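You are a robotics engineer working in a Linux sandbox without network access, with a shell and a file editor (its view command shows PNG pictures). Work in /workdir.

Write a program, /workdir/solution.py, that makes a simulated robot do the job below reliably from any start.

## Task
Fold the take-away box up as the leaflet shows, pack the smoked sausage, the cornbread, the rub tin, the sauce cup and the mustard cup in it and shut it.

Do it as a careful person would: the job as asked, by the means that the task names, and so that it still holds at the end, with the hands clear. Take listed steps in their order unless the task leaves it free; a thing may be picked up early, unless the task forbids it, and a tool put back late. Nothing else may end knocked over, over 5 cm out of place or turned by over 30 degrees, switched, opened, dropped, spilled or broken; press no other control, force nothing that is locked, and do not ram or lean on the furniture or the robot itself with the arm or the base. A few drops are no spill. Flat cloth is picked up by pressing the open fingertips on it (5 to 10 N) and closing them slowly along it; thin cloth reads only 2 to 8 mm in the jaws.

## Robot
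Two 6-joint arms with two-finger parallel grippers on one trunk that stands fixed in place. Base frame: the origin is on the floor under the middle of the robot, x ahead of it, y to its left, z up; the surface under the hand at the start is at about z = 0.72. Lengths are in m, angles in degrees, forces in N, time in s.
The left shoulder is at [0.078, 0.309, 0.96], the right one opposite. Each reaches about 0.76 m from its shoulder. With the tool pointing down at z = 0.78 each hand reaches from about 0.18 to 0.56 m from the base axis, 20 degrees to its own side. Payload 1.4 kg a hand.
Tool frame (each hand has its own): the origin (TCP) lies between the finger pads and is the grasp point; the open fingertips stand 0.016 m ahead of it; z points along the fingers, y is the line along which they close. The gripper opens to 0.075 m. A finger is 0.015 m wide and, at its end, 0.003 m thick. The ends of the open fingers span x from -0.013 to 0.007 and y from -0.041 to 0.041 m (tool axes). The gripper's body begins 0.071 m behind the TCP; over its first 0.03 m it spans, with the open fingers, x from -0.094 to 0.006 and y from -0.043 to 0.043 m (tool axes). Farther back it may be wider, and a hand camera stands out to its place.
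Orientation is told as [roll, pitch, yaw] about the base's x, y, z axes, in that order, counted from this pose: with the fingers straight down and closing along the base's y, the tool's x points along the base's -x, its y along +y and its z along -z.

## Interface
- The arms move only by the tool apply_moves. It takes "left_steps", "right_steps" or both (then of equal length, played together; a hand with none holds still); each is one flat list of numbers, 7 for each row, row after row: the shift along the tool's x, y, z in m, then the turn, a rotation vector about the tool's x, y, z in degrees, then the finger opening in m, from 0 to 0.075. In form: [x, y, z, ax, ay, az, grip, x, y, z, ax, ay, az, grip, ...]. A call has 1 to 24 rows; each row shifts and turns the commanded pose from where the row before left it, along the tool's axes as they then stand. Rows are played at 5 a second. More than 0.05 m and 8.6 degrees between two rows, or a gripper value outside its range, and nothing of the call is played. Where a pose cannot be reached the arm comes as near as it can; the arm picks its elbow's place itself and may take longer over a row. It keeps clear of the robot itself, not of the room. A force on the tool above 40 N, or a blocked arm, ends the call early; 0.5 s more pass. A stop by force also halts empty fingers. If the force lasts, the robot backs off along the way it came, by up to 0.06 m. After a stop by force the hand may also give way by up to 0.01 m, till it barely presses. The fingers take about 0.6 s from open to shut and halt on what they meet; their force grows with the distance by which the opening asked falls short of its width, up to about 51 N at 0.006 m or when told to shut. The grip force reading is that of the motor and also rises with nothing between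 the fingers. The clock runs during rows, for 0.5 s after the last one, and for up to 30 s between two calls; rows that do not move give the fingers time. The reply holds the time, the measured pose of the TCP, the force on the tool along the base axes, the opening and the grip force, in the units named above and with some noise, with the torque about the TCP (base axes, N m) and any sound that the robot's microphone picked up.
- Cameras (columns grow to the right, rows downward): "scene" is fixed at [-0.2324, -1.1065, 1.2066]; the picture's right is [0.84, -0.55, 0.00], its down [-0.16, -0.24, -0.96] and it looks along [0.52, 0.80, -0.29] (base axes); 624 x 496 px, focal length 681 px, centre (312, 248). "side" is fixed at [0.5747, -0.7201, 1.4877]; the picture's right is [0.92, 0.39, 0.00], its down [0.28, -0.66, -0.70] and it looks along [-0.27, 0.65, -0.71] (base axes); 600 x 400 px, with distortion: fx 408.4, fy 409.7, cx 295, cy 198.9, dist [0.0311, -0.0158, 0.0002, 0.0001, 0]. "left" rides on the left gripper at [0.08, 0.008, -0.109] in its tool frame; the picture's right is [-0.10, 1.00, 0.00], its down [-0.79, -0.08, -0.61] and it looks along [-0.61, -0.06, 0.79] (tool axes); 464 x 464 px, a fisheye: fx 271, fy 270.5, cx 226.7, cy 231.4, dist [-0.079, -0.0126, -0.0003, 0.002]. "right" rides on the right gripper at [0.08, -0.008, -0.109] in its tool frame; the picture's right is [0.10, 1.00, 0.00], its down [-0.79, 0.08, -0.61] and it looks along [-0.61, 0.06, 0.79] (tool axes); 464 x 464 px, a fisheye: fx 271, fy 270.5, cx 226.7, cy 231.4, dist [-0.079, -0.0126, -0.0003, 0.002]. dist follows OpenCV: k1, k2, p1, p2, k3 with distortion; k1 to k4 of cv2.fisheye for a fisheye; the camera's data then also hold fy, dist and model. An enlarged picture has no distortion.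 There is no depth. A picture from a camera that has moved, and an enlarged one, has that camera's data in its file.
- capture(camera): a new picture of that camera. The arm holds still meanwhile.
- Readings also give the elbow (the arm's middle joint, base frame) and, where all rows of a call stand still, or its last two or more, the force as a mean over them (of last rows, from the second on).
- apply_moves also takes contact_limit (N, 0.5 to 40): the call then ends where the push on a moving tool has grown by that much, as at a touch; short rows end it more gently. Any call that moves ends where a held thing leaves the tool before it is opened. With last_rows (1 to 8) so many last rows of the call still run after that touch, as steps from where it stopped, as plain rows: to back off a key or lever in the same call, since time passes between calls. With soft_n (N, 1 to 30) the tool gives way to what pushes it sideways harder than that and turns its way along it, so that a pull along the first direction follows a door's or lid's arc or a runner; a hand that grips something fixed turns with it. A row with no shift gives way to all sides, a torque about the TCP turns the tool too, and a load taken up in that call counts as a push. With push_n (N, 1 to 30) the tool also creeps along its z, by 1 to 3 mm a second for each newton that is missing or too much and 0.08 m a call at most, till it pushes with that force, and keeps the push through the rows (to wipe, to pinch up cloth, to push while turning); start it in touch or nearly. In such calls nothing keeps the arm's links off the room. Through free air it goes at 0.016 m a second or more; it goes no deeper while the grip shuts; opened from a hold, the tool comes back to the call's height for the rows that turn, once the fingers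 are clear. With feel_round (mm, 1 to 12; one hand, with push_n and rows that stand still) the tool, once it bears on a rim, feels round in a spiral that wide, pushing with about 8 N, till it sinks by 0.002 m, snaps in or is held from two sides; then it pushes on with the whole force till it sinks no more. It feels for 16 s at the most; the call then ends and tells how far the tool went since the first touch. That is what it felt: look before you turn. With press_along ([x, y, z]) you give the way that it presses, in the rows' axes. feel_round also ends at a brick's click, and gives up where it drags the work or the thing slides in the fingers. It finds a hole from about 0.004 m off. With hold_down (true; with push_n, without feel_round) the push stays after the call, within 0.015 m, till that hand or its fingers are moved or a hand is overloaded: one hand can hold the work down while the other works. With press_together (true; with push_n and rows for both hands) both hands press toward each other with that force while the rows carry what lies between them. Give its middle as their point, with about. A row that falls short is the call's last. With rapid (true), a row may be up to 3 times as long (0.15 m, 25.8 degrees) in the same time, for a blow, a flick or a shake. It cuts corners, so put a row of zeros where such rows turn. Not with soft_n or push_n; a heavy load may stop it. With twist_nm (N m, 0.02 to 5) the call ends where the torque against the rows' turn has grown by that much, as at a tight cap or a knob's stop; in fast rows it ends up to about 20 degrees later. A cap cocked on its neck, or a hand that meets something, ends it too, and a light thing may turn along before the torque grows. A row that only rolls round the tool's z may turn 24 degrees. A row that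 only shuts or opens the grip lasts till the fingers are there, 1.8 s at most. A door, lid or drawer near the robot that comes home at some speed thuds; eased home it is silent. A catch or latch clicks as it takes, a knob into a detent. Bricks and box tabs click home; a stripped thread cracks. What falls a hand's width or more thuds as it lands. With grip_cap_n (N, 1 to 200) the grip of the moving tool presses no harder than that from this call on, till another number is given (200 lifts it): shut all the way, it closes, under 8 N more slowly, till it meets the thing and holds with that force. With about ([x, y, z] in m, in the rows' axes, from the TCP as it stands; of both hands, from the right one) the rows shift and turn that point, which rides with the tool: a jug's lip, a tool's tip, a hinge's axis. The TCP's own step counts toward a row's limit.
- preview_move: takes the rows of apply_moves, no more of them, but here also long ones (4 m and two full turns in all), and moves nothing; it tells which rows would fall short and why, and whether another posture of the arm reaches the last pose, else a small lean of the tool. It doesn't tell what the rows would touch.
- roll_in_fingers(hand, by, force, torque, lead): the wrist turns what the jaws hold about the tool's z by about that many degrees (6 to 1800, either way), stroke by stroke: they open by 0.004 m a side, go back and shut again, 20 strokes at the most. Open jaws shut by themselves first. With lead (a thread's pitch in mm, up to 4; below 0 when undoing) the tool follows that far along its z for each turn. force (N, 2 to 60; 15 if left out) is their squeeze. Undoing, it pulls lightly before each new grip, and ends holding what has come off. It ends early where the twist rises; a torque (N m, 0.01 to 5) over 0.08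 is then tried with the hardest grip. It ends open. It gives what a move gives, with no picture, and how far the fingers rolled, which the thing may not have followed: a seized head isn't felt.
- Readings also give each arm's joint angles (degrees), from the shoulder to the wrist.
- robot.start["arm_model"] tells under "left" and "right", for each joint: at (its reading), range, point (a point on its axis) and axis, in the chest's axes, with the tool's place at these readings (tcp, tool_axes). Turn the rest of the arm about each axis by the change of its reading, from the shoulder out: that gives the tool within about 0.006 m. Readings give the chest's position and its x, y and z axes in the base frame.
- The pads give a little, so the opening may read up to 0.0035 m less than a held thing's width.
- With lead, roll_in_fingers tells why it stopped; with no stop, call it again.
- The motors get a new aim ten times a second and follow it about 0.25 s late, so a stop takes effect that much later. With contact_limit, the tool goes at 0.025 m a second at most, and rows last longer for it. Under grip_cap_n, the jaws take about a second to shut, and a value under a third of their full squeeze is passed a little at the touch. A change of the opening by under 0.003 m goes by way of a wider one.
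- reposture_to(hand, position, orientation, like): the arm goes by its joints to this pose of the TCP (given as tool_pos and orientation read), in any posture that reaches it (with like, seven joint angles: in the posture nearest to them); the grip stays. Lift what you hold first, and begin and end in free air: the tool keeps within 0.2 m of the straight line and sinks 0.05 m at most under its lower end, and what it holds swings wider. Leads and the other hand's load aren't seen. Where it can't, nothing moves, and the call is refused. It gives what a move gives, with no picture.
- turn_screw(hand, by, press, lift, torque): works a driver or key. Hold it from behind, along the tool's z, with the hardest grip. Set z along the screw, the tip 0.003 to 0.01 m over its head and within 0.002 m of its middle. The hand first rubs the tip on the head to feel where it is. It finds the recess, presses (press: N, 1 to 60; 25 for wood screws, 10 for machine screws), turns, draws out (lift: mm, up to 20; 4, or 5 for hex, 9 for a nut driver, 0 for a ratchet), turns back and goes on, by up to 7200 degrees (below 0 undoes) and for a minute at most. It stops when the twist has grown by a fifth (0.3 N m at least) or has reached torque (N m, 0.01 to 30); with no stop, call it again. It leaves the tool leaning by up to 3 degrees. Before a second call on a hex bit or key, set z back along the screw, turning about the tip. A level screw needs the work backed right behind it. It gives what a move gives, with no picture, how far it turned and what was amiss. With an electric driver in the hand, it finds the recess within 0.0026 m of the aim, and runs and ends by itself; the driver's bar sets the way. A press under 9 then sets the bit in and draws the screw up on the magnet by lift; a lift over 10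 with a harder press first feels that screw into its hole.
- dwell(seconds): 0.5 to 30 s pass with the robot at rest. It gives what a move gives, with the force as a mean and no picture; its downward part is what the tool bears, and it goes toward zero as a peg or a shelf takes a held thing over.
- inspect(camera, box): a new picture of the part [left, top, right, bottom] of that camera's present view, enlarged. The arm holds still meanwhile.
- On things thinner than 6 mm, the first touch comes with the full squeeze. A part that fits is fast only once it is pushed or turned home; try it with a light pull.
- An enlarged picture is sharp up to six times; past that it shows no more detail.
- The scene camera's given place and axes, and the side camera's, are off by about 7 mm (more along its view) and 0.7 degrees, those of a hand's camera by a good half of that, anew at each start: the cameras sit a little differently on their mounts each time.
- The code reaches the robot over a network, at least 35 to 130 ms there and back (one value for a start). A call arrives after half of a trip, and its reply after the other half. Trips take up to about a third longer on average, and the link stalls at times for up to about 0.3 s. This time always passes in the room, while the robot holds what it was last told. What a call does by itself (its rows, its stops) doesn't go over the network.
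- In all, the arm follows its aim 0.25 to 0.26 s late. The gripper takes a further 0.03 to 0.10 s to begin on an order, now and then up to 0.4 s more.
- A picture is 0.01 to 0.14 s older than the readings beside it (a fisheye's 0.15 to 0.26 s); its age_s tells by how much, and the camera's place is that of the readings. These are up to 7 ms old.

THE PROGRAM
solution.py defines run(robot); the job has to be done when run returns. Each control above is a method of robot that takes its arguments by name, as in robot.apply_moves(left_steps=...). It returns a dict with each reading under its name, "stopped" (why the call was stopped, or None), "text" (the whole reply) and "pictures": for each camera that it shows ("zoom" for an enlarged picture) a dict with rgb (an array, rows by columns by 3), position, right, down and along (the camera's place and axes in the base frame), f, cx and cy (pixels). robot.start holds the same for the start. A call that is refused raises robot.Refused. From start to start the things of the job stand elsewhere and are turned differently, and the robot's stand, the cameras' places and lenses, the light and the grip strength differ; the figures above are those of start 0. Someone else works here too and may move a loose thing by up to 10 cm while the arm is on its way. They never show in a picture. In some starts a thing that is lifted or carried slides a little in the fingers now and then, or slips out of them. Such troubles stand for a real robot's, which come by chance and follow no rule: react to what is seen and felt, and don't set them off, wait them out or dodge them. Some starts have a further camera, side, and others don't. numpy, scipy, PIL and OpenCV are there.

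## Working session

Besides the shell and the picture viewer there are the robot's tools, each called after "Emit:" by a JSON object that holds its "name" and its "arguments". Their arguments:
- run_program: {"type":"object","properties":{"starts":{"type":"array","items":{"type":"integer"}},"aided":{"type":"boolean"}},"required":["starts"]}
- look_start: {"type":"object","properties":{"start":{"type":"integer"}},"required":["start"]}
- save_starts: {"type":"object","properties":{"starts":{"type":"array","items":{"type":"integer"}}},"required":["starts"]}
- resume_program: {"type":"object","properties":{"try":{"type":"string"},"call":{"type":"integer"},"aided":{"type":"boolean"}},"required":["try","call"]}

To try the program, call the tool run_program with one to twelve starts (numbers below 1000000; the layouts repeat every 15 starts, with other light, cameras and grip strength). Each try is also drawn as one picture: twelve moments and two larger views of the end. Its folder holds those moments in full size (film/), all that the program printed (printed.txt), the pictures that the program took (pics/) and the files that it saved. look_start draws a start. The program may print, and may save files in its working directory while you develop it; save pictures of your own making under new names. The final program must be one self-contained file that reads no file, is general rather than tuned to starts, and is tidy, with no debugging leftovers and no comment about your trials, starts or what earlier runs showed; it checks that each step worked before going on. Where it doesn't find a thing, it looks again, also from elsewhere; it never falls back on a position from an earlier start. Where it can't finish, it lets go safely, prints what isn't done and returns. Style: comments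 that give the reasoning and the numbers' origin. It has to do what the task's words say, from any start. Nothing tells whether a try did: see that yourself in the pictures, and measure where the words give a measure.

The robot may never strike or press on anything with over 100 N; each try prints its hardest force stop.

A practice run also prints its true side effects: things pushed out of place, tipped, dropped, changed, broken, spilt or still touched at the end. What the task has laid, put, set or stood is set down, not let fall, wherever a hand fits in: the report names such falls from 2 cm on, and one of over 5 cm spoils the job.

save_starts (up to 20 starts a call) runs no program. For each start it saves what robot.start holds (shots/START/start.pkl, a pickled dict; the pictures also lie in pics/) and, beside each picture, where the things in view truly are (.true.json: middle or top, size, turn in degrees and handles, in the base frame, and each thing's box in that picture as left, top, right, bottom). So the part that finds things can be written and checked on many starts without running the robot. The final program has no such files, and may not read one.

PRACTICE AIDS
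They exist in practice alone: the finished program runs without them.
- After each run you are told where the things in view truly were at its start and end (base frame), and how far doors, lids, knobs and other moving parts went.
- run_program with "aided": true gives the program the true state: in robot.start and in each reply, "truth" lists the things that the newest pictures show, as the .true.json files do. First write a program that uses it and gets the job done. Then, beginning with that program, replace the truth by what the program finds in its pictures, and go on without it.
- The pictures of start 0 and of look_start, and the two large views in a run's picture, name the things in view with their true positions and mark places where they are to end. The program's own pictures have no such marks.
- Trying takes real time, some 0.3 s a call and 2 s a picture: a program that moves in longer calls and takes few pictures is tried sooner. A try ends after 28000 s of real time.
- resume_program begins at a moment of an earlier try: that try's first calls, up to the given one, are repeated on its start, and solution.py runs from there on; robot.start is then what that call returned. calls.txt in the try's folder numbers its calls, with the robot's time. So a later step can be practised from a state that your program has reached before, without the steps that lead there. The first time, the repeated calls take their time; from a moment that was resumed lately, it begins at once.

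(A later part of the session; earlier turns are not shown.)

View /workdir/tmp/a.png

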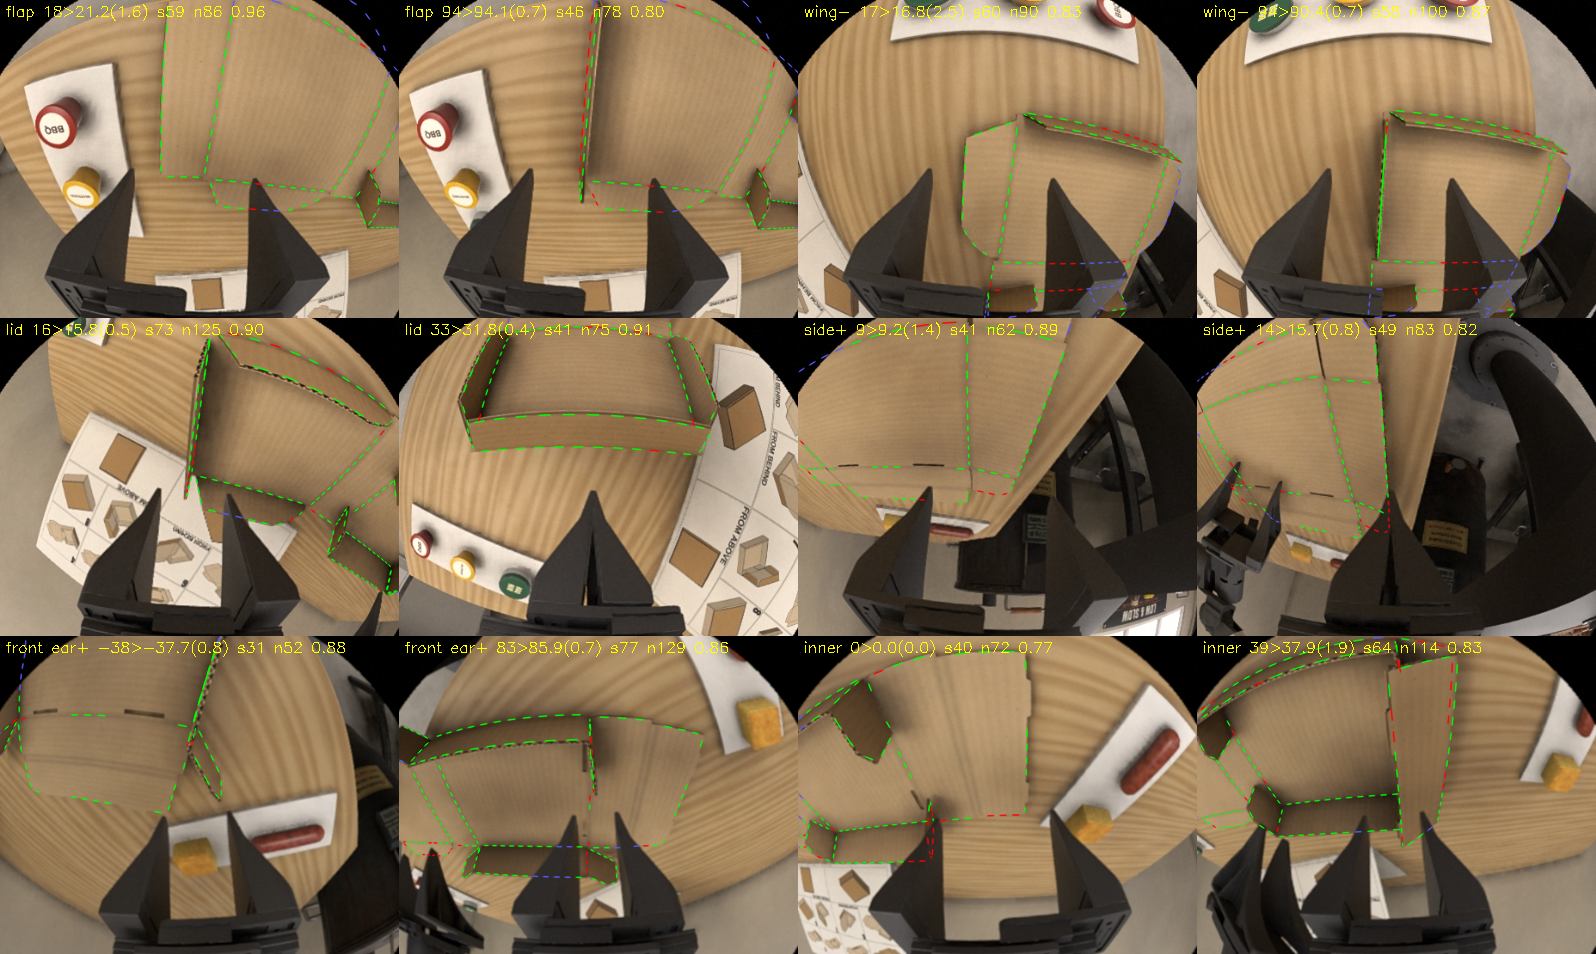

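```bash
cd /workdir && wc -l src/*.py && cat src/cam.py src/see.py
```

```text
   179 src/arm.py
    40 src/box.py
   110 src/cam.py
    92 src/dev.py
   629 src/job.py
    97 src/kin.py
   196 src/late.py
   177 src/main.py
   148 src/plan.py
   273 src/see.py
  1941 total


# ---------------------------------------------------------------- pictures

# The hand cameras' nominal mounts, and the silhouette of a finger as they see it (tool axes, y from the pad outward).
MOUNTS = {s: pose([0.08, -0.0077 * s, -0.1096], RZ(-5.58 * s) @ RY(-37.73) @ RZ(90)) for s in (1, -1)}
FINGER = np.array([[-.0381, 0, -.03], [-.0066, 0, .016], [.0066, 0, .016], [.0066, .0027, .016], [.007, .00716, -.0113], [.007, .02117, -.045]])


class View:
    """A hand camera's fisheye picture, with the camera's pose T."""

    def __init__(self, picture, T):
        self.T, self.k = T, np.array([1, *picture['dist']])[::-1]
        self.f, self.c = np.array([picture['f'], picture['fy']]), np.array([picture['cx'], picture['cy']])
        self.rgb = np.asarray(picture['rgb'], np.float32) + 1
        red, green, blue = cv2.split(cv2.GaussianBlur(self.rgb, (0, 0), 0.7))
        # Blue over red is blind to shade: about 0.55 on the wood, 0.06 more on the card, 0.9 or more on greys and whites.
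        self.pale, self.light = blue / red, np.log(self.rgb.mean(-1))
        warm = (self.pale < 0.78) & (self.pale > 0.36) & (red > 45) & (green > 0.68 * red) & (green < red)
        # Card in shade is darker and redder; the hands and the picture's corners are dark grey.
        self.brown = np.float32((self.pale < 0.78) & (self.pale > 0.25) & (red > 25) & (green > 0.55 * red) & (green < red))
        self.hand = np.float32(cv2.morphologyEx(np.uint8((self.brown == 0) & (red < 110)), cv2.MORPH_OPEN, np.ones((4, 4))))
        self.warm = cv2.erode(cv2.morphologyEx(np.uint8(warm), cv2.MORPH_CLOSE, np.ones((3, 3))), np.ones((4, 4))).astype(np.float32)

    def pix(self, X):
        d = (X - self.T[:3, 3]) @ self.T[:3, :3]
        r = norm(d[..., :2]) + 1e-12
        t = np.arctan2(r, d[..., 2])
        return d[..., :2] * (t * np.polyval(self.k, np.minimum(t, 1.25) ** 2) / r)[..., None] * self.f + self.c

    def ray(self, uv):
        m = (uv - self.c) / self.f
        t = r = norm(m) + 1e-12
        for _ in range(12):
            t = r / np.polyval(self.k, np.minimum(t, 1.25) ** 2)
        return np.concatenate([m * (np.sin(t) / r)[..., None], np.cos(t)[..., None]], -1) @ self.T[:3, :3].T

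    def hit(self, uv, z):
        d = self.ray(uv)
        return self.T[:3, 3] + d * (z - self.T[2, 3]) / np.minimum(d[..., 2:], -1e-3)

    def sample(self, X, *images):
        uv = np.float32(self.pix(X)).reshape(len(X), -1, 2)
        return [cv2.remap(image, uv[..., 0], uv[..., 1], cv2.INTER_LINEAR).reshape(X.shape[:-1] + image.shape[2:]) for image in images]


def moved(T, d):
    return pose(T[:3, 3] + d[:3], rv(d[3:]) @ T[:3, :3])


def offset(T, U):
    return np.r_[U[:3, 3] - T[:3, 3], logm(U[:3, :3] @ T[:3, :3].T)]


def slope(f, x, h=1e-6):
    y = f(x)
    return np.array([f(x + h * e) - y for e in np.eye(len(x))]).T / h


def pieces(a, b, length, trim=0.0):
    """A line cut into short pieces: their middles and spans."""
    a, b = np.asarray(a, float), np.asarray(b, float)
    a, b = a + trim * unit(b - a), b - trim * unit(b - a)
    n = max(1, round(norm(b - a) / length))
    return [(a + (b - a) * (i + 0.5) / n, (b - a) / n) for i in range(n)]


def align(view, middles, spans, across, respond, reaches, prior):
    """Moves the view till model lines lie on what `respond` finds beside them, searching less and less far.
    prior is the covariance of the view's shift and turn; returns the one after, and which pieces fit."""
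    start, d, information = view.T, np.zeros(6), np.linalg.inv(prior)
    for reach in reaches:
        o = np.arange(-reach - 0.006, reach + 0.0061, 0.0004)
        X = middles[:, None, None] + o[:, None, None] * across[:, None, None] + np.linspace(-0.5, 0.5, 7)[:, None] * spans[:, None, None]
        response = respond(X) * (np.abs(o) <= reach)
        k = (response * np.exp(-0.5 * (o / reach) ** 2)).argmax(1)
        found = response[np.arange(len(k)), k] > 1
        seen = middles + o[k, None] * across - view.T[:3, 3]
        rays = seen @ view.T[:3, :3]
        sigma = 0.00015 + 0.0012 * norm(seen)

        def miss(d):
            T = moved(start, d)
            return found * (unit(np.cross(spans, rays @ T[:3, :3].T)) * (middles - T[:3, 3])).sum(1) / sigma

        for _ in range(6):
            r, J = miss(d), slope(miss, d)
            w = 1 / (1 + (r / np.maximum(1.5, reach / 3 / sigma)) ** 2)
            H = information + J.T @ (w[:, None] * J)
            d = d - np.linalg.solve(H, information @ d + J.T @ (w * r))
        view.T = moved(start, d)
    return np.linalg.inv(H), found & (np.abs(miss(d)) < 2)


def find_mount(picture, s, width):
    """Where the camera sits on the hand, from the open fingers against the bright table."""
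    view = View(picture, MOUNTS[s])
    line = [p for a, b in zip(FINGER, FINGER[1:]) for p in pieces(a, b, 0.009, 0.1 * norm(b - a))]
    middles, spans = np.moveaxis(line, 1, 0)
    middles += [0, width / 2, 0]
    middles, spans = np.r_[middles, middles * [1, -1, 1]], np.r_[spans, spans * [-1, 1, -1]]

    def respond(X):
        red = view.sample(X, view.rgb[..., 0])[0].mean(-1)
        return smooth(red, 1.2, order=1) * (smooth(red, 1.2) < 175) / 6

    across = unit(np.cross(spans, middles - view.T[:3, 3]))
    good = align(view, middles, spans, across, respond, (0.012, 0.008, 0.004, 0.002, 0.001), np.diag([0.004] * 3 + [0.005] * 3) ** 2)[1]
    return view.T, good.mean()


# ---------------------------------------------------------------- seeing the box

CREASES = [name for name in PANELS if name != 'floor']


def lineage(name):
    """The creases between the floor and this panel."""
    return [] if name == 'floor' else lineage(PANELS[name][0]) + [name]


def outline():
    """Short pieces of the panels' edges: panel, middle, span (card to its left), and the crease it lies on, if any."""
    marks = []
    for name, (_, _, _, corners) in PANELS.items():
        corners = np.c_[corners, np.full(len(corners), CARD / 2)]
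        if np.cross(corners[1] - corners[0], corners[2] - corners[1])[2] < 0:
            corners = corners[::-1]
        for a, b in zip(corners, np.roll(corners, -1, 0)):
            creases = [n for n, (parent, point, out, _) in PANELS.items() if parent and name in (n, parent)
                       and max(abs(np.dot(p[:2] - point, out)) for p in (a, b)) < 1e-4]
            if norm(b - a) > 0.012:
                marks += [(name, m, s, ''.join(creases)) for m, s in pieces(a, b, 0.015, 0.003)]
    return [np.array(column) for column in zip(*marks)]


MARK_PANEL, MARK_MIDDLE, MARK_SPAN, MARK_CREASE = outline()
MARK_MOVED = np.array([[crease in lineage(name) for crease in CREASES] for name in MARK_PANEL])
MARK_INDEX = np.array([list(PANELS).index(name) for name in MARK_PANEL])


def first_card(eye, X, places):
    """How far along the rays from the eye to the points X (at 1) they first meet a panel; 9 where none."""
    first = np.full(X.shape[:-1], 9.0)
    for name, T in places.items():
        e, d = (eye - T[:3, 3]) @ T[:3, :3], (X - eye) @ T[:3, :3]
        t = (CARD / 2 - e[2]) / (d[..., 2] + 1e-12)
        corners = np.array(PANELS[name][3])
        normals = (np.roll(corners, -1, 0) - corners) @ [[0, 1], [-1, 0]]
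        side = (e[:2] + t[..., None] * d[..., :2]) @ normals.T > (normals * corners).sum(1)
        first = np.where((side.all(-1) | ~side.any(-1)) & (t > 0), np.minimum(first, t), first)
    return first


class Marks:
    """The pieces of edge that show from the eye (box frame). Each is a rim lying on the table, a flat crease, or else any
    edge of a raised panel; `far` is the second line of a cut face that shows. Panels beyond the creases `without` are left out."""

    def __init__(self, eye, angles, without=()):
        places = unfold(angles)
        T = np.array(list(places.values()))[MARK_INDEX]
        middles, spans, normals = apply(T, MARK_MIDDLE), mul(T[:, :3, :3], MARK_SPAN), T[:, :3, 2]
        outward, facing = unit(np.cross(spans, normals)), np.sign(((eye - middles) * normals).sum(1))[:, None]
        bend, cut = np.array([angles.get(name, 0) for name in MARK_CREASE]), MARK_CREASE == ''
        across = unit(np.cross(spans, middles - eye))
        across *= np.sign((across * outward).sum(1))[:, None]
        hidden, inner, outer, beyond = first_card(eye, np.array([middles + 0.001 * outward - 0.002 * ~cut[:, None] * outward, middles - 0.005 * outward,
                                                                 middles + 0.004 * across, middles + 0.008 * across]), places)
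        depth = norm(middles - eye)
        use = (np.minimum(hidden, inner) > 1 - 0.006 / depth) & ~MARK_MOVED[:, np.isin(CREASES, without)].any(1)
        # A crease is taken from its panel, or from the parent if the panel is out of sight behind it.
        use &= cut | (MARK_CREASE == MARK_PANEL) | (outer > 1.1)
        self.flat = ~cut & (np.abs(bend) < 30)
        self.rim = cut & (middles[:, 2] < CARD) & (normals[:, 2] > 0.995)
        use &= np.where(self.rim, np.minimum(outer, beyond) == 9, True) & np.where(self.flat, (facing[:, 0] > 0) & (outer > 0.97) & (outer < 9), True)
        # A panel's edge that runs along another panel in the same plane is a slit or doesn't show.
        use &= ~cut | (np.abs(outer - 1) * depth > 0.004)
        # The two creases of the front wall's top run together, and the slots and tabs blur the lines beside them.
        if angles.get('front', 0) < 45:
            use &= ~(np.isin(MARK_PANEL, ['front', 'inner']) & (np.abs(np.abs(MARK_MIDDLE[:, 0]) - 0.055) < 0.025))
            use &= ~(self.flat & np.isin(MARK_CREASE, ['top', 'inner']))
        near = middles + CARD / 2 * facing * (normals - np.tan(rad(np.clip(bend, -100, 100)) / 2)[:, None] * outward)
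        shows = cut & ~self.rim & (((eye - middles) * outward).sum(1) > 0)
        self.X, self.far = near[use], (near - CARD * facing * normals * shows[:, None])[use]
        self.spans, self.across, self.flat, self.rim, self.panel = spans[use], across[use], self.flat[use], self.rim[use], MARK_PANEL[use]
        hinges = np.array([places[name] for name in CREASES])
        points = apply(hinges, np.array([[*PANELS[name][1], CARD / 2] for name in CREASES]))
        axes = mul(hinges[:, :3, :3], np.array([[PANELS[name][2][1], -PANELS[name][2][0], 0] for name in CREASES]))
        # How each mark moves, as the camera sees it, with the camera's shift and turn and with each crease's angle.
        self.motion = np.concatenate([np.broadcast_to(-np.eye(3), (len(self.X), 3, 3)), np.cross((self.X - eye)[:, None], np.eye(3)),
                                      np.cross(axes, self.X[:, None] - points) * MARK_MOVED[use][..., None]], 1)


STEPS_ACROSS = np.arange(-90, 91)


def evidence(view, marks):
    """For each mark and each step across it in the picture, the odds that the edge lies there (1 where the picture can't
    tell); and how many steps the mark moves with each of the unknowns."""
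    uv = view.pix(marks.X)
    along = view.pix(marks.X + marks.spans / 2) - view.pix(marks.X - marks.spans / 2)
    normal = unit(along @ [[0, 1], [-1, 0]] + 1e-9)
    scale = ((view.pix(marks.X + 1e-4 * marks.across) - uv) * normal).sum(1) / 1e-4
    normal *= np.sign(scale)[:, None]
    # A step is half a pixel; for a flat crease, which is a faint dark line 5 mm wide, it is 0.4 mm.
    step = np.where(marks.flat, np.maximum(0.0004 * np.abs(scale), 0.3), 0.5)
    J = ((view.pix(marks.X[:, None] + 1e-5 * marks.motion) - uv[:, None]) * normal[:, None]).sum(-1) / 1e-5 / step[:, None]
    grid = uv[:, None, None] + STEPS_ACROSS[:, None, None] * (step[:, None] * normal)[:, None, None] + np.linspace(-0.5, 0.5, 7)[:, None] * along[:, None, None]
    grid = np.float32(grid).reshape(len(uv), -1, 2)
    pale, light, brown, hand = (cv2.remap(image, grid[..., 0], grid[..., 1], cv2.INTER_LINEAR, borderValue=border).reshape(len(uv), -1, 7).mean(-1)
                                for image, border in ((view.pale, 0), (view.light, 0), (view.brown, 0), (view.hand, 1)))
    # Steps in paleness and in log brightness, in units of what the wood's grain makes of them.
    paler, lighter = -smooth(pale, 3.2, order=1) * 8 / 0.014, smooth(light, 1.6, order=1) * 4 / 0.04
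    ridge = smooth(light, 4.5, order=2) * 20 / 0.005
    edge = np.hypot(0.7 * paler, lighter)
    edge /= 1 + edge / 12
    second = np.clip(np.arange(len(STEPS_ACROSS)) + np.rint(((view.pix(marks.far) - uv) * normal).sum(1) / step)[:, None].astype(int), 0, len(STEPS_ACROSS) - 1)
    edge = (edge + np.take_along_axis(edge, second, 1)) / 2
    response = np.where(marks.flat[:, None], ridge * (ridge < 16) * 0.7, np.where(marks.rim[:, None], np.minimum(paler, 8), edge))
    inside = np.roll(smooth(brown, 2), 7, 1) > 0.8
    valid = (smooth(hand, 4) < 0.05) & (norm(along) > 3)[:, None] & (np.abs(STEPS_ACROSS) < 84)
    weight = np.maximum(response, 0) ** 3 * inside * valid
    valid &= ~(marks.flat | marks.rim)[:, None] | (smooth(brown, 5) > 0.95)
    weight *= valid
    # An edge counts for less among many others, and one in four doesn't show at all.
    return np.where(valid, 0.25 + 0.75 * weight / (smooth(weight, 22) + 1.5), 1.0), J


def best_fit(odds, J, mean, covariance, starts):
    """The change of the unknowns that puts the marks on the likeliest places: (score, change, covariance, each mark's odds).
    Many guesses drawn from the prior are tried on blurred odds, and the best are refined on ever sharper ones."""
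    root, n = np.linalg.cholesky(covariance), np.arange(len(odds))
    A, zero = J @ root, J @ mean - STEPS_ACROSS[0]
    cells = lambda Z: np.clip(np.rint(zero + Z @ A.T).astype(int), 0, len(STEPS_ACROSS) - 1)
    Z = np.random.default_rng(0).normal(size=(starts, len(root))) * np.linspace(0, 1.5, starts)[:, None] - np.linalg.solve(root, mean)
    spread = np.percentile(norm(A), 75)
    blurs = [b for b in (10, 6.5, 4) if b < spread * 0.7 and starts > 1] + [2.6, 1.8, 1.8]
    for blur, keep in zip(blurs, (24, 12, 8, 6, 4, 4)):
        blurred, pull = smooth(odds, blur), smooth(odds, blur, order=1) * blur ** 2
        scores = np.log(blurred[n, cells(Z)]).sum(1) - 0.5 * (Z ** 2).sum(1) * (blur < blurs[0])
        Z = Z[np.argsort(-scores)[:keep]]
        for _ in range(5):
            k = cells(Z)
            share = np.clip(1 - 0.25 / blurred[n, k], 0, 1) * (odds[n, k] != 1)
            target = k + 1.5 * pull[n, k] / np.maximum(blurred[n, k] - 0.25, 0.05) - zero
            weights = share ** 2 / (blur ** 2 + 4)
            H = np.eye(len(root)) + (A.T * weights[:, None]) @ A
            Z = np.linalg.solve(H, ((weights * target) @ A)[..., None])[..., 0]
    found = blurred[n, cells(Z)]
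    # Neighbouring marks are alike, so two count as one.
    scores = np.log(found).sum(1) / 2 - 0.5 * (Z ** 2).sum(1)
    i = scores.argmax()
    return scores[i], mean + root @ Z[i], root @ np.linalg.inv(H[i]) @ root.T, np.where(odds[n, cells(Z[i])] == 1, 1, found[i])


class Match:
    """A view, posed in the box's frame, and the creases' angles, both fitted to the picture. prior is the covariance of the
    view's shift and turn, spreads the angles' standard deviations."""

    def __init__(self, view, T, prior, angles, spreads, without=(), starts=400):
        free = [name for name in CREASES if spreads.get(name, 0) > 0]
        columns = [*range(6)] + [6 + CREASES.index(name) for name in free]
        covariance = block_diag(prior, np.diag(rad([spreads[name] for name in free]) ** 2))
        self.T, self.angles, self.score, self.count, self.share = T, dict(angles), 0.0, 0, 0.0
        self.after, self.spreads, self.support, d = prior, dict(spreads), {}, np.zeros(len(columns))
        for tries in (starts, 1):
            view.T = self.T
            marks = Marks(self.T[:3, 3], self.angles, without)
            if len(marks.X) < 6:
                return
            odds, J = evidence(view, marks)
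            self.score, change, after, found = best_fit(odds, J[:, columns], -d, covariance, tries)
            d = d + change
            self.T = moved(T, d[:6])
            self.angles.update({name: angles[name] + np.degrees(a) for name, a in zip(free, d[6:])})
        self.after, self.count = after[:6, :6], (found > 1.5).sum()
        self.share = self.count / max((found != 1).sum(), 1)
        self.spreads.update(zip(free, np.degrees(np.sqrt(np.diag(after)[6:]))))
        self.support = {name: np.log(found[marks.panel == name]).sum() for name in PANELS}


CELL = 0.005
GRID = np.stack(np.broadcast_arrays(np.arange(0, 0.95, CELL)[:, None], np.arange(-0.7, 0.9, CELL), TABLE + CARD), -1)


def best_places(maps, points, weights, yaws):
    """For each turn of a pattern of points, its best place on the table: (score, [x, y, turn]). weights(R) gives
    one weight for each point and map."""
    found = []
    for yaw in yaws:
        cells = np.rint(points @ RZ(yaw)[:2, :2].T / CELL).astype(int)
        n, score = np.abs(cells).max(), 0
        for image, weight in zip(maps, weights(RZ(yaw))):
            kernel = np.zeros((2 * n + 1, 2 * n + 1), np.float32)
            np.add.at(kernel, tuple(cells.T + n), weight)
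            score = score + cv2.filter2D(image, -1, kernel, borderType=cv2.BORDER_CONSTANT)
        found.append((score.max(), np.r_[GRID.reshape(-1, 3)[score.argmax(), :2], rad(yaw)]))
    return found


def spot_blank(view):
    """Likely poses of the flat blank, best first: where its outline runs along a rise in paleness, seen from above."""
    pale, warm = view.sample(GRID, view.pale, view.warm)
    valid = cv2.erode(np.float32(warm > 0.99), np.ones((3, 3)))
    rise = [cv2.GaussianBlur(np.clip(g, -0.02, 0.02) * valid, (0, 0), 1.6) for g in np.gradient(pale)]
    marks = Marks(10 * UP, {})
    found = best_places(rise, marks.X[marks.rim, :2], lambda R: (np.cross(UP, marks.spans[marks.rim]) @ R.T).T, range(0, 360, 3))
    peaks = [f for i, f in enumerate(found) if f[0] >= max(found[(i + j) % len(found)][0] for j in range(-3, 4))]
    return [place for _, place in sorted(peaks, key=lambda f: -f[0])[:3]]


def map_table(views):
    """The leaflet and the two boards as cuboids, and for each cell of GRID how far inside the bare table it lies."""
    wood = white = 0
    for view in views:
        bright = view.rgb.min(-1) > 0.8 * np.median(view.rgb[..., 0][view.warm > 0]) if view.warm.any() else False
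        sheet = cv2.morphologyEx(np.uint8(bright & (view.pale > 0.8)), cv2.MORPH_CLOSE, np.ones((5, 5)))
        # What is printed on the leaflet or lies on a board belongs to it.
        for rim in cv2.findContours(sheet, cv2.RETR_EXTERNAL, cv2.CHAIN_APPROX_SIMPLE)[0]:
            if cv2.contourArea(rim) < 30000:
                cv2.fillPoly(sheet, [rim], 1)
        a, b = view.sample(GRID, view.warm * (1 - sheet), np.float32(sheet))
        wood, white = wood + a, white + b
    things = []
    evidence = np.clip(white - wood, -2, 2)
    # The leaflet, 0.42 m wide, leans back by 27 degrees from its foot and is 0.29 m long; the boards are 0.1 by 0.25 m.
    for low, high, yaws, lean, half in (((0, -.21), (.04, .21), range(-60, 101, 2), 27, (.05, .215, .145)),
                                        *[((-.05, -.12), (.05, .12), range(0, 180, 3), 0, (.052, .127, .018))] * 2):
        points = np.stack(np.meshgrid(*[np.arange(a - (0.0575 if lean else 0.0175), b + 0.02, CELL) for a, b in zip(low, high)]), -1).reshape(-1, 2)
        inside = ((points > low) & (points < high)).all(1)
        weight = np.where(inside, 1.0, -0.7 * (points[:, 0] < 0.04 if lean else 1))
        score, place = max(best_places([evidence], points, lambda R: [weight], yaws), key=lambda f: f[0])
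        if score > 0.3 * inside.sum():
            foot = box_pose(place)
            things.append((foot @ pose([0, 0, 0], RY(lean)) @ pose([half[0] * bool(lean), 0, half[2]]), np.array(half)))
            local = apply(inv(foot), GRID)
            covered = (local[..., 0] > -0.01) if lean else (np.abs(local[..., :2]) < np.add(high, 0.01)).all(-1)
            evidence = np.where(covered & (np.abs(local[..., 1]) < 0.21 + local[..., 0] * bool(lean)), 0, evidence).astype(np.float32)
    bare = cv2.morphologyEx(np.uint8(wood > 0.9), cv2.MORPH_OPEN, np.ones((7, 7)))
    return things, (cv2.distanceTransform(bare, cv2.DIST_L2, 5) - cv2.distanceTransform(1 - bare, cv2.DIST_L2, 5)) * CELL


def box_pose(b):
    return pose([b[0], b[1], TABLE], turn(2, b[2]))


class Sight:
    """A Kalman filter over what the pictures tell: each arm's joint offsets, and the box's place and turn."""

    def __init__(self, arms):
        self.arms, self.mounts = arms, dict(MOUNTS)
        self.x = np.zeros(15)
        self.P = np.diag(np.r_[np.tile(rad([1.2, 1.2, 1.2, 1.5, 1.5, 2.5]), 2), 0.05, 0.05, 0.15] ** 2)

    def joints(self, arm):
        return np.arange(6) + 6 * self.arms.index(arm)

    def camera(self, arm, qs, x=None):
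        return fk(qs + (self.x if x is None else x)[self.joints(arm)], arm.s) @ self.mounts[arm.s]

    def loosen(self, shift, degrees):
        self.P[12:, 12:] += np.diag([shift, shift, rad(degrees)]) ** 2

    def weigh(self, shot, angles, spreads, without=(), x=None):
        """What a picture makes of the state: a Match, with the new state x and its covariance P."""
        arm, qs, view = shot
        x0 = self.x if x is None else x
        own = self.joints(arm)
        P = self.P.copy()
        # Play in the gears and sag leave about 0.1 degrees a joint unexplained, partly changing with the posture.
        P[own, own] += rad(0.12) ** 2
        relative = lambda x: inv(box_pose(x[12:])) @ self.camera(arm, qs, x)
        T = relative(x0)
        J = slope(lambda x: offset(T, relative(x)), x0)
        noise = J[:, own] @ J[:, own].T * rad(0.1) ** 2 + np.diag([0.0004] * 3 + [0.0015] * 3) ** 2
        match, x = Match(view, T, J @ P @ J.T + noise, angles, spreads, without), x0
        for _ in range(3):
            J = slope(lambda x: offset(match.T, relative(x)), x)
            K = P @ J.T @ np.linalg.inv(J @ P @ J.T + noise)
            x = x0 + K @ (J @ (x - x0) - offset(match.T, relative(x)))
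        match.x, match.P = x, P - K @ (J @ P @ J.T + noise - match.after) @ K.T
        return match
```

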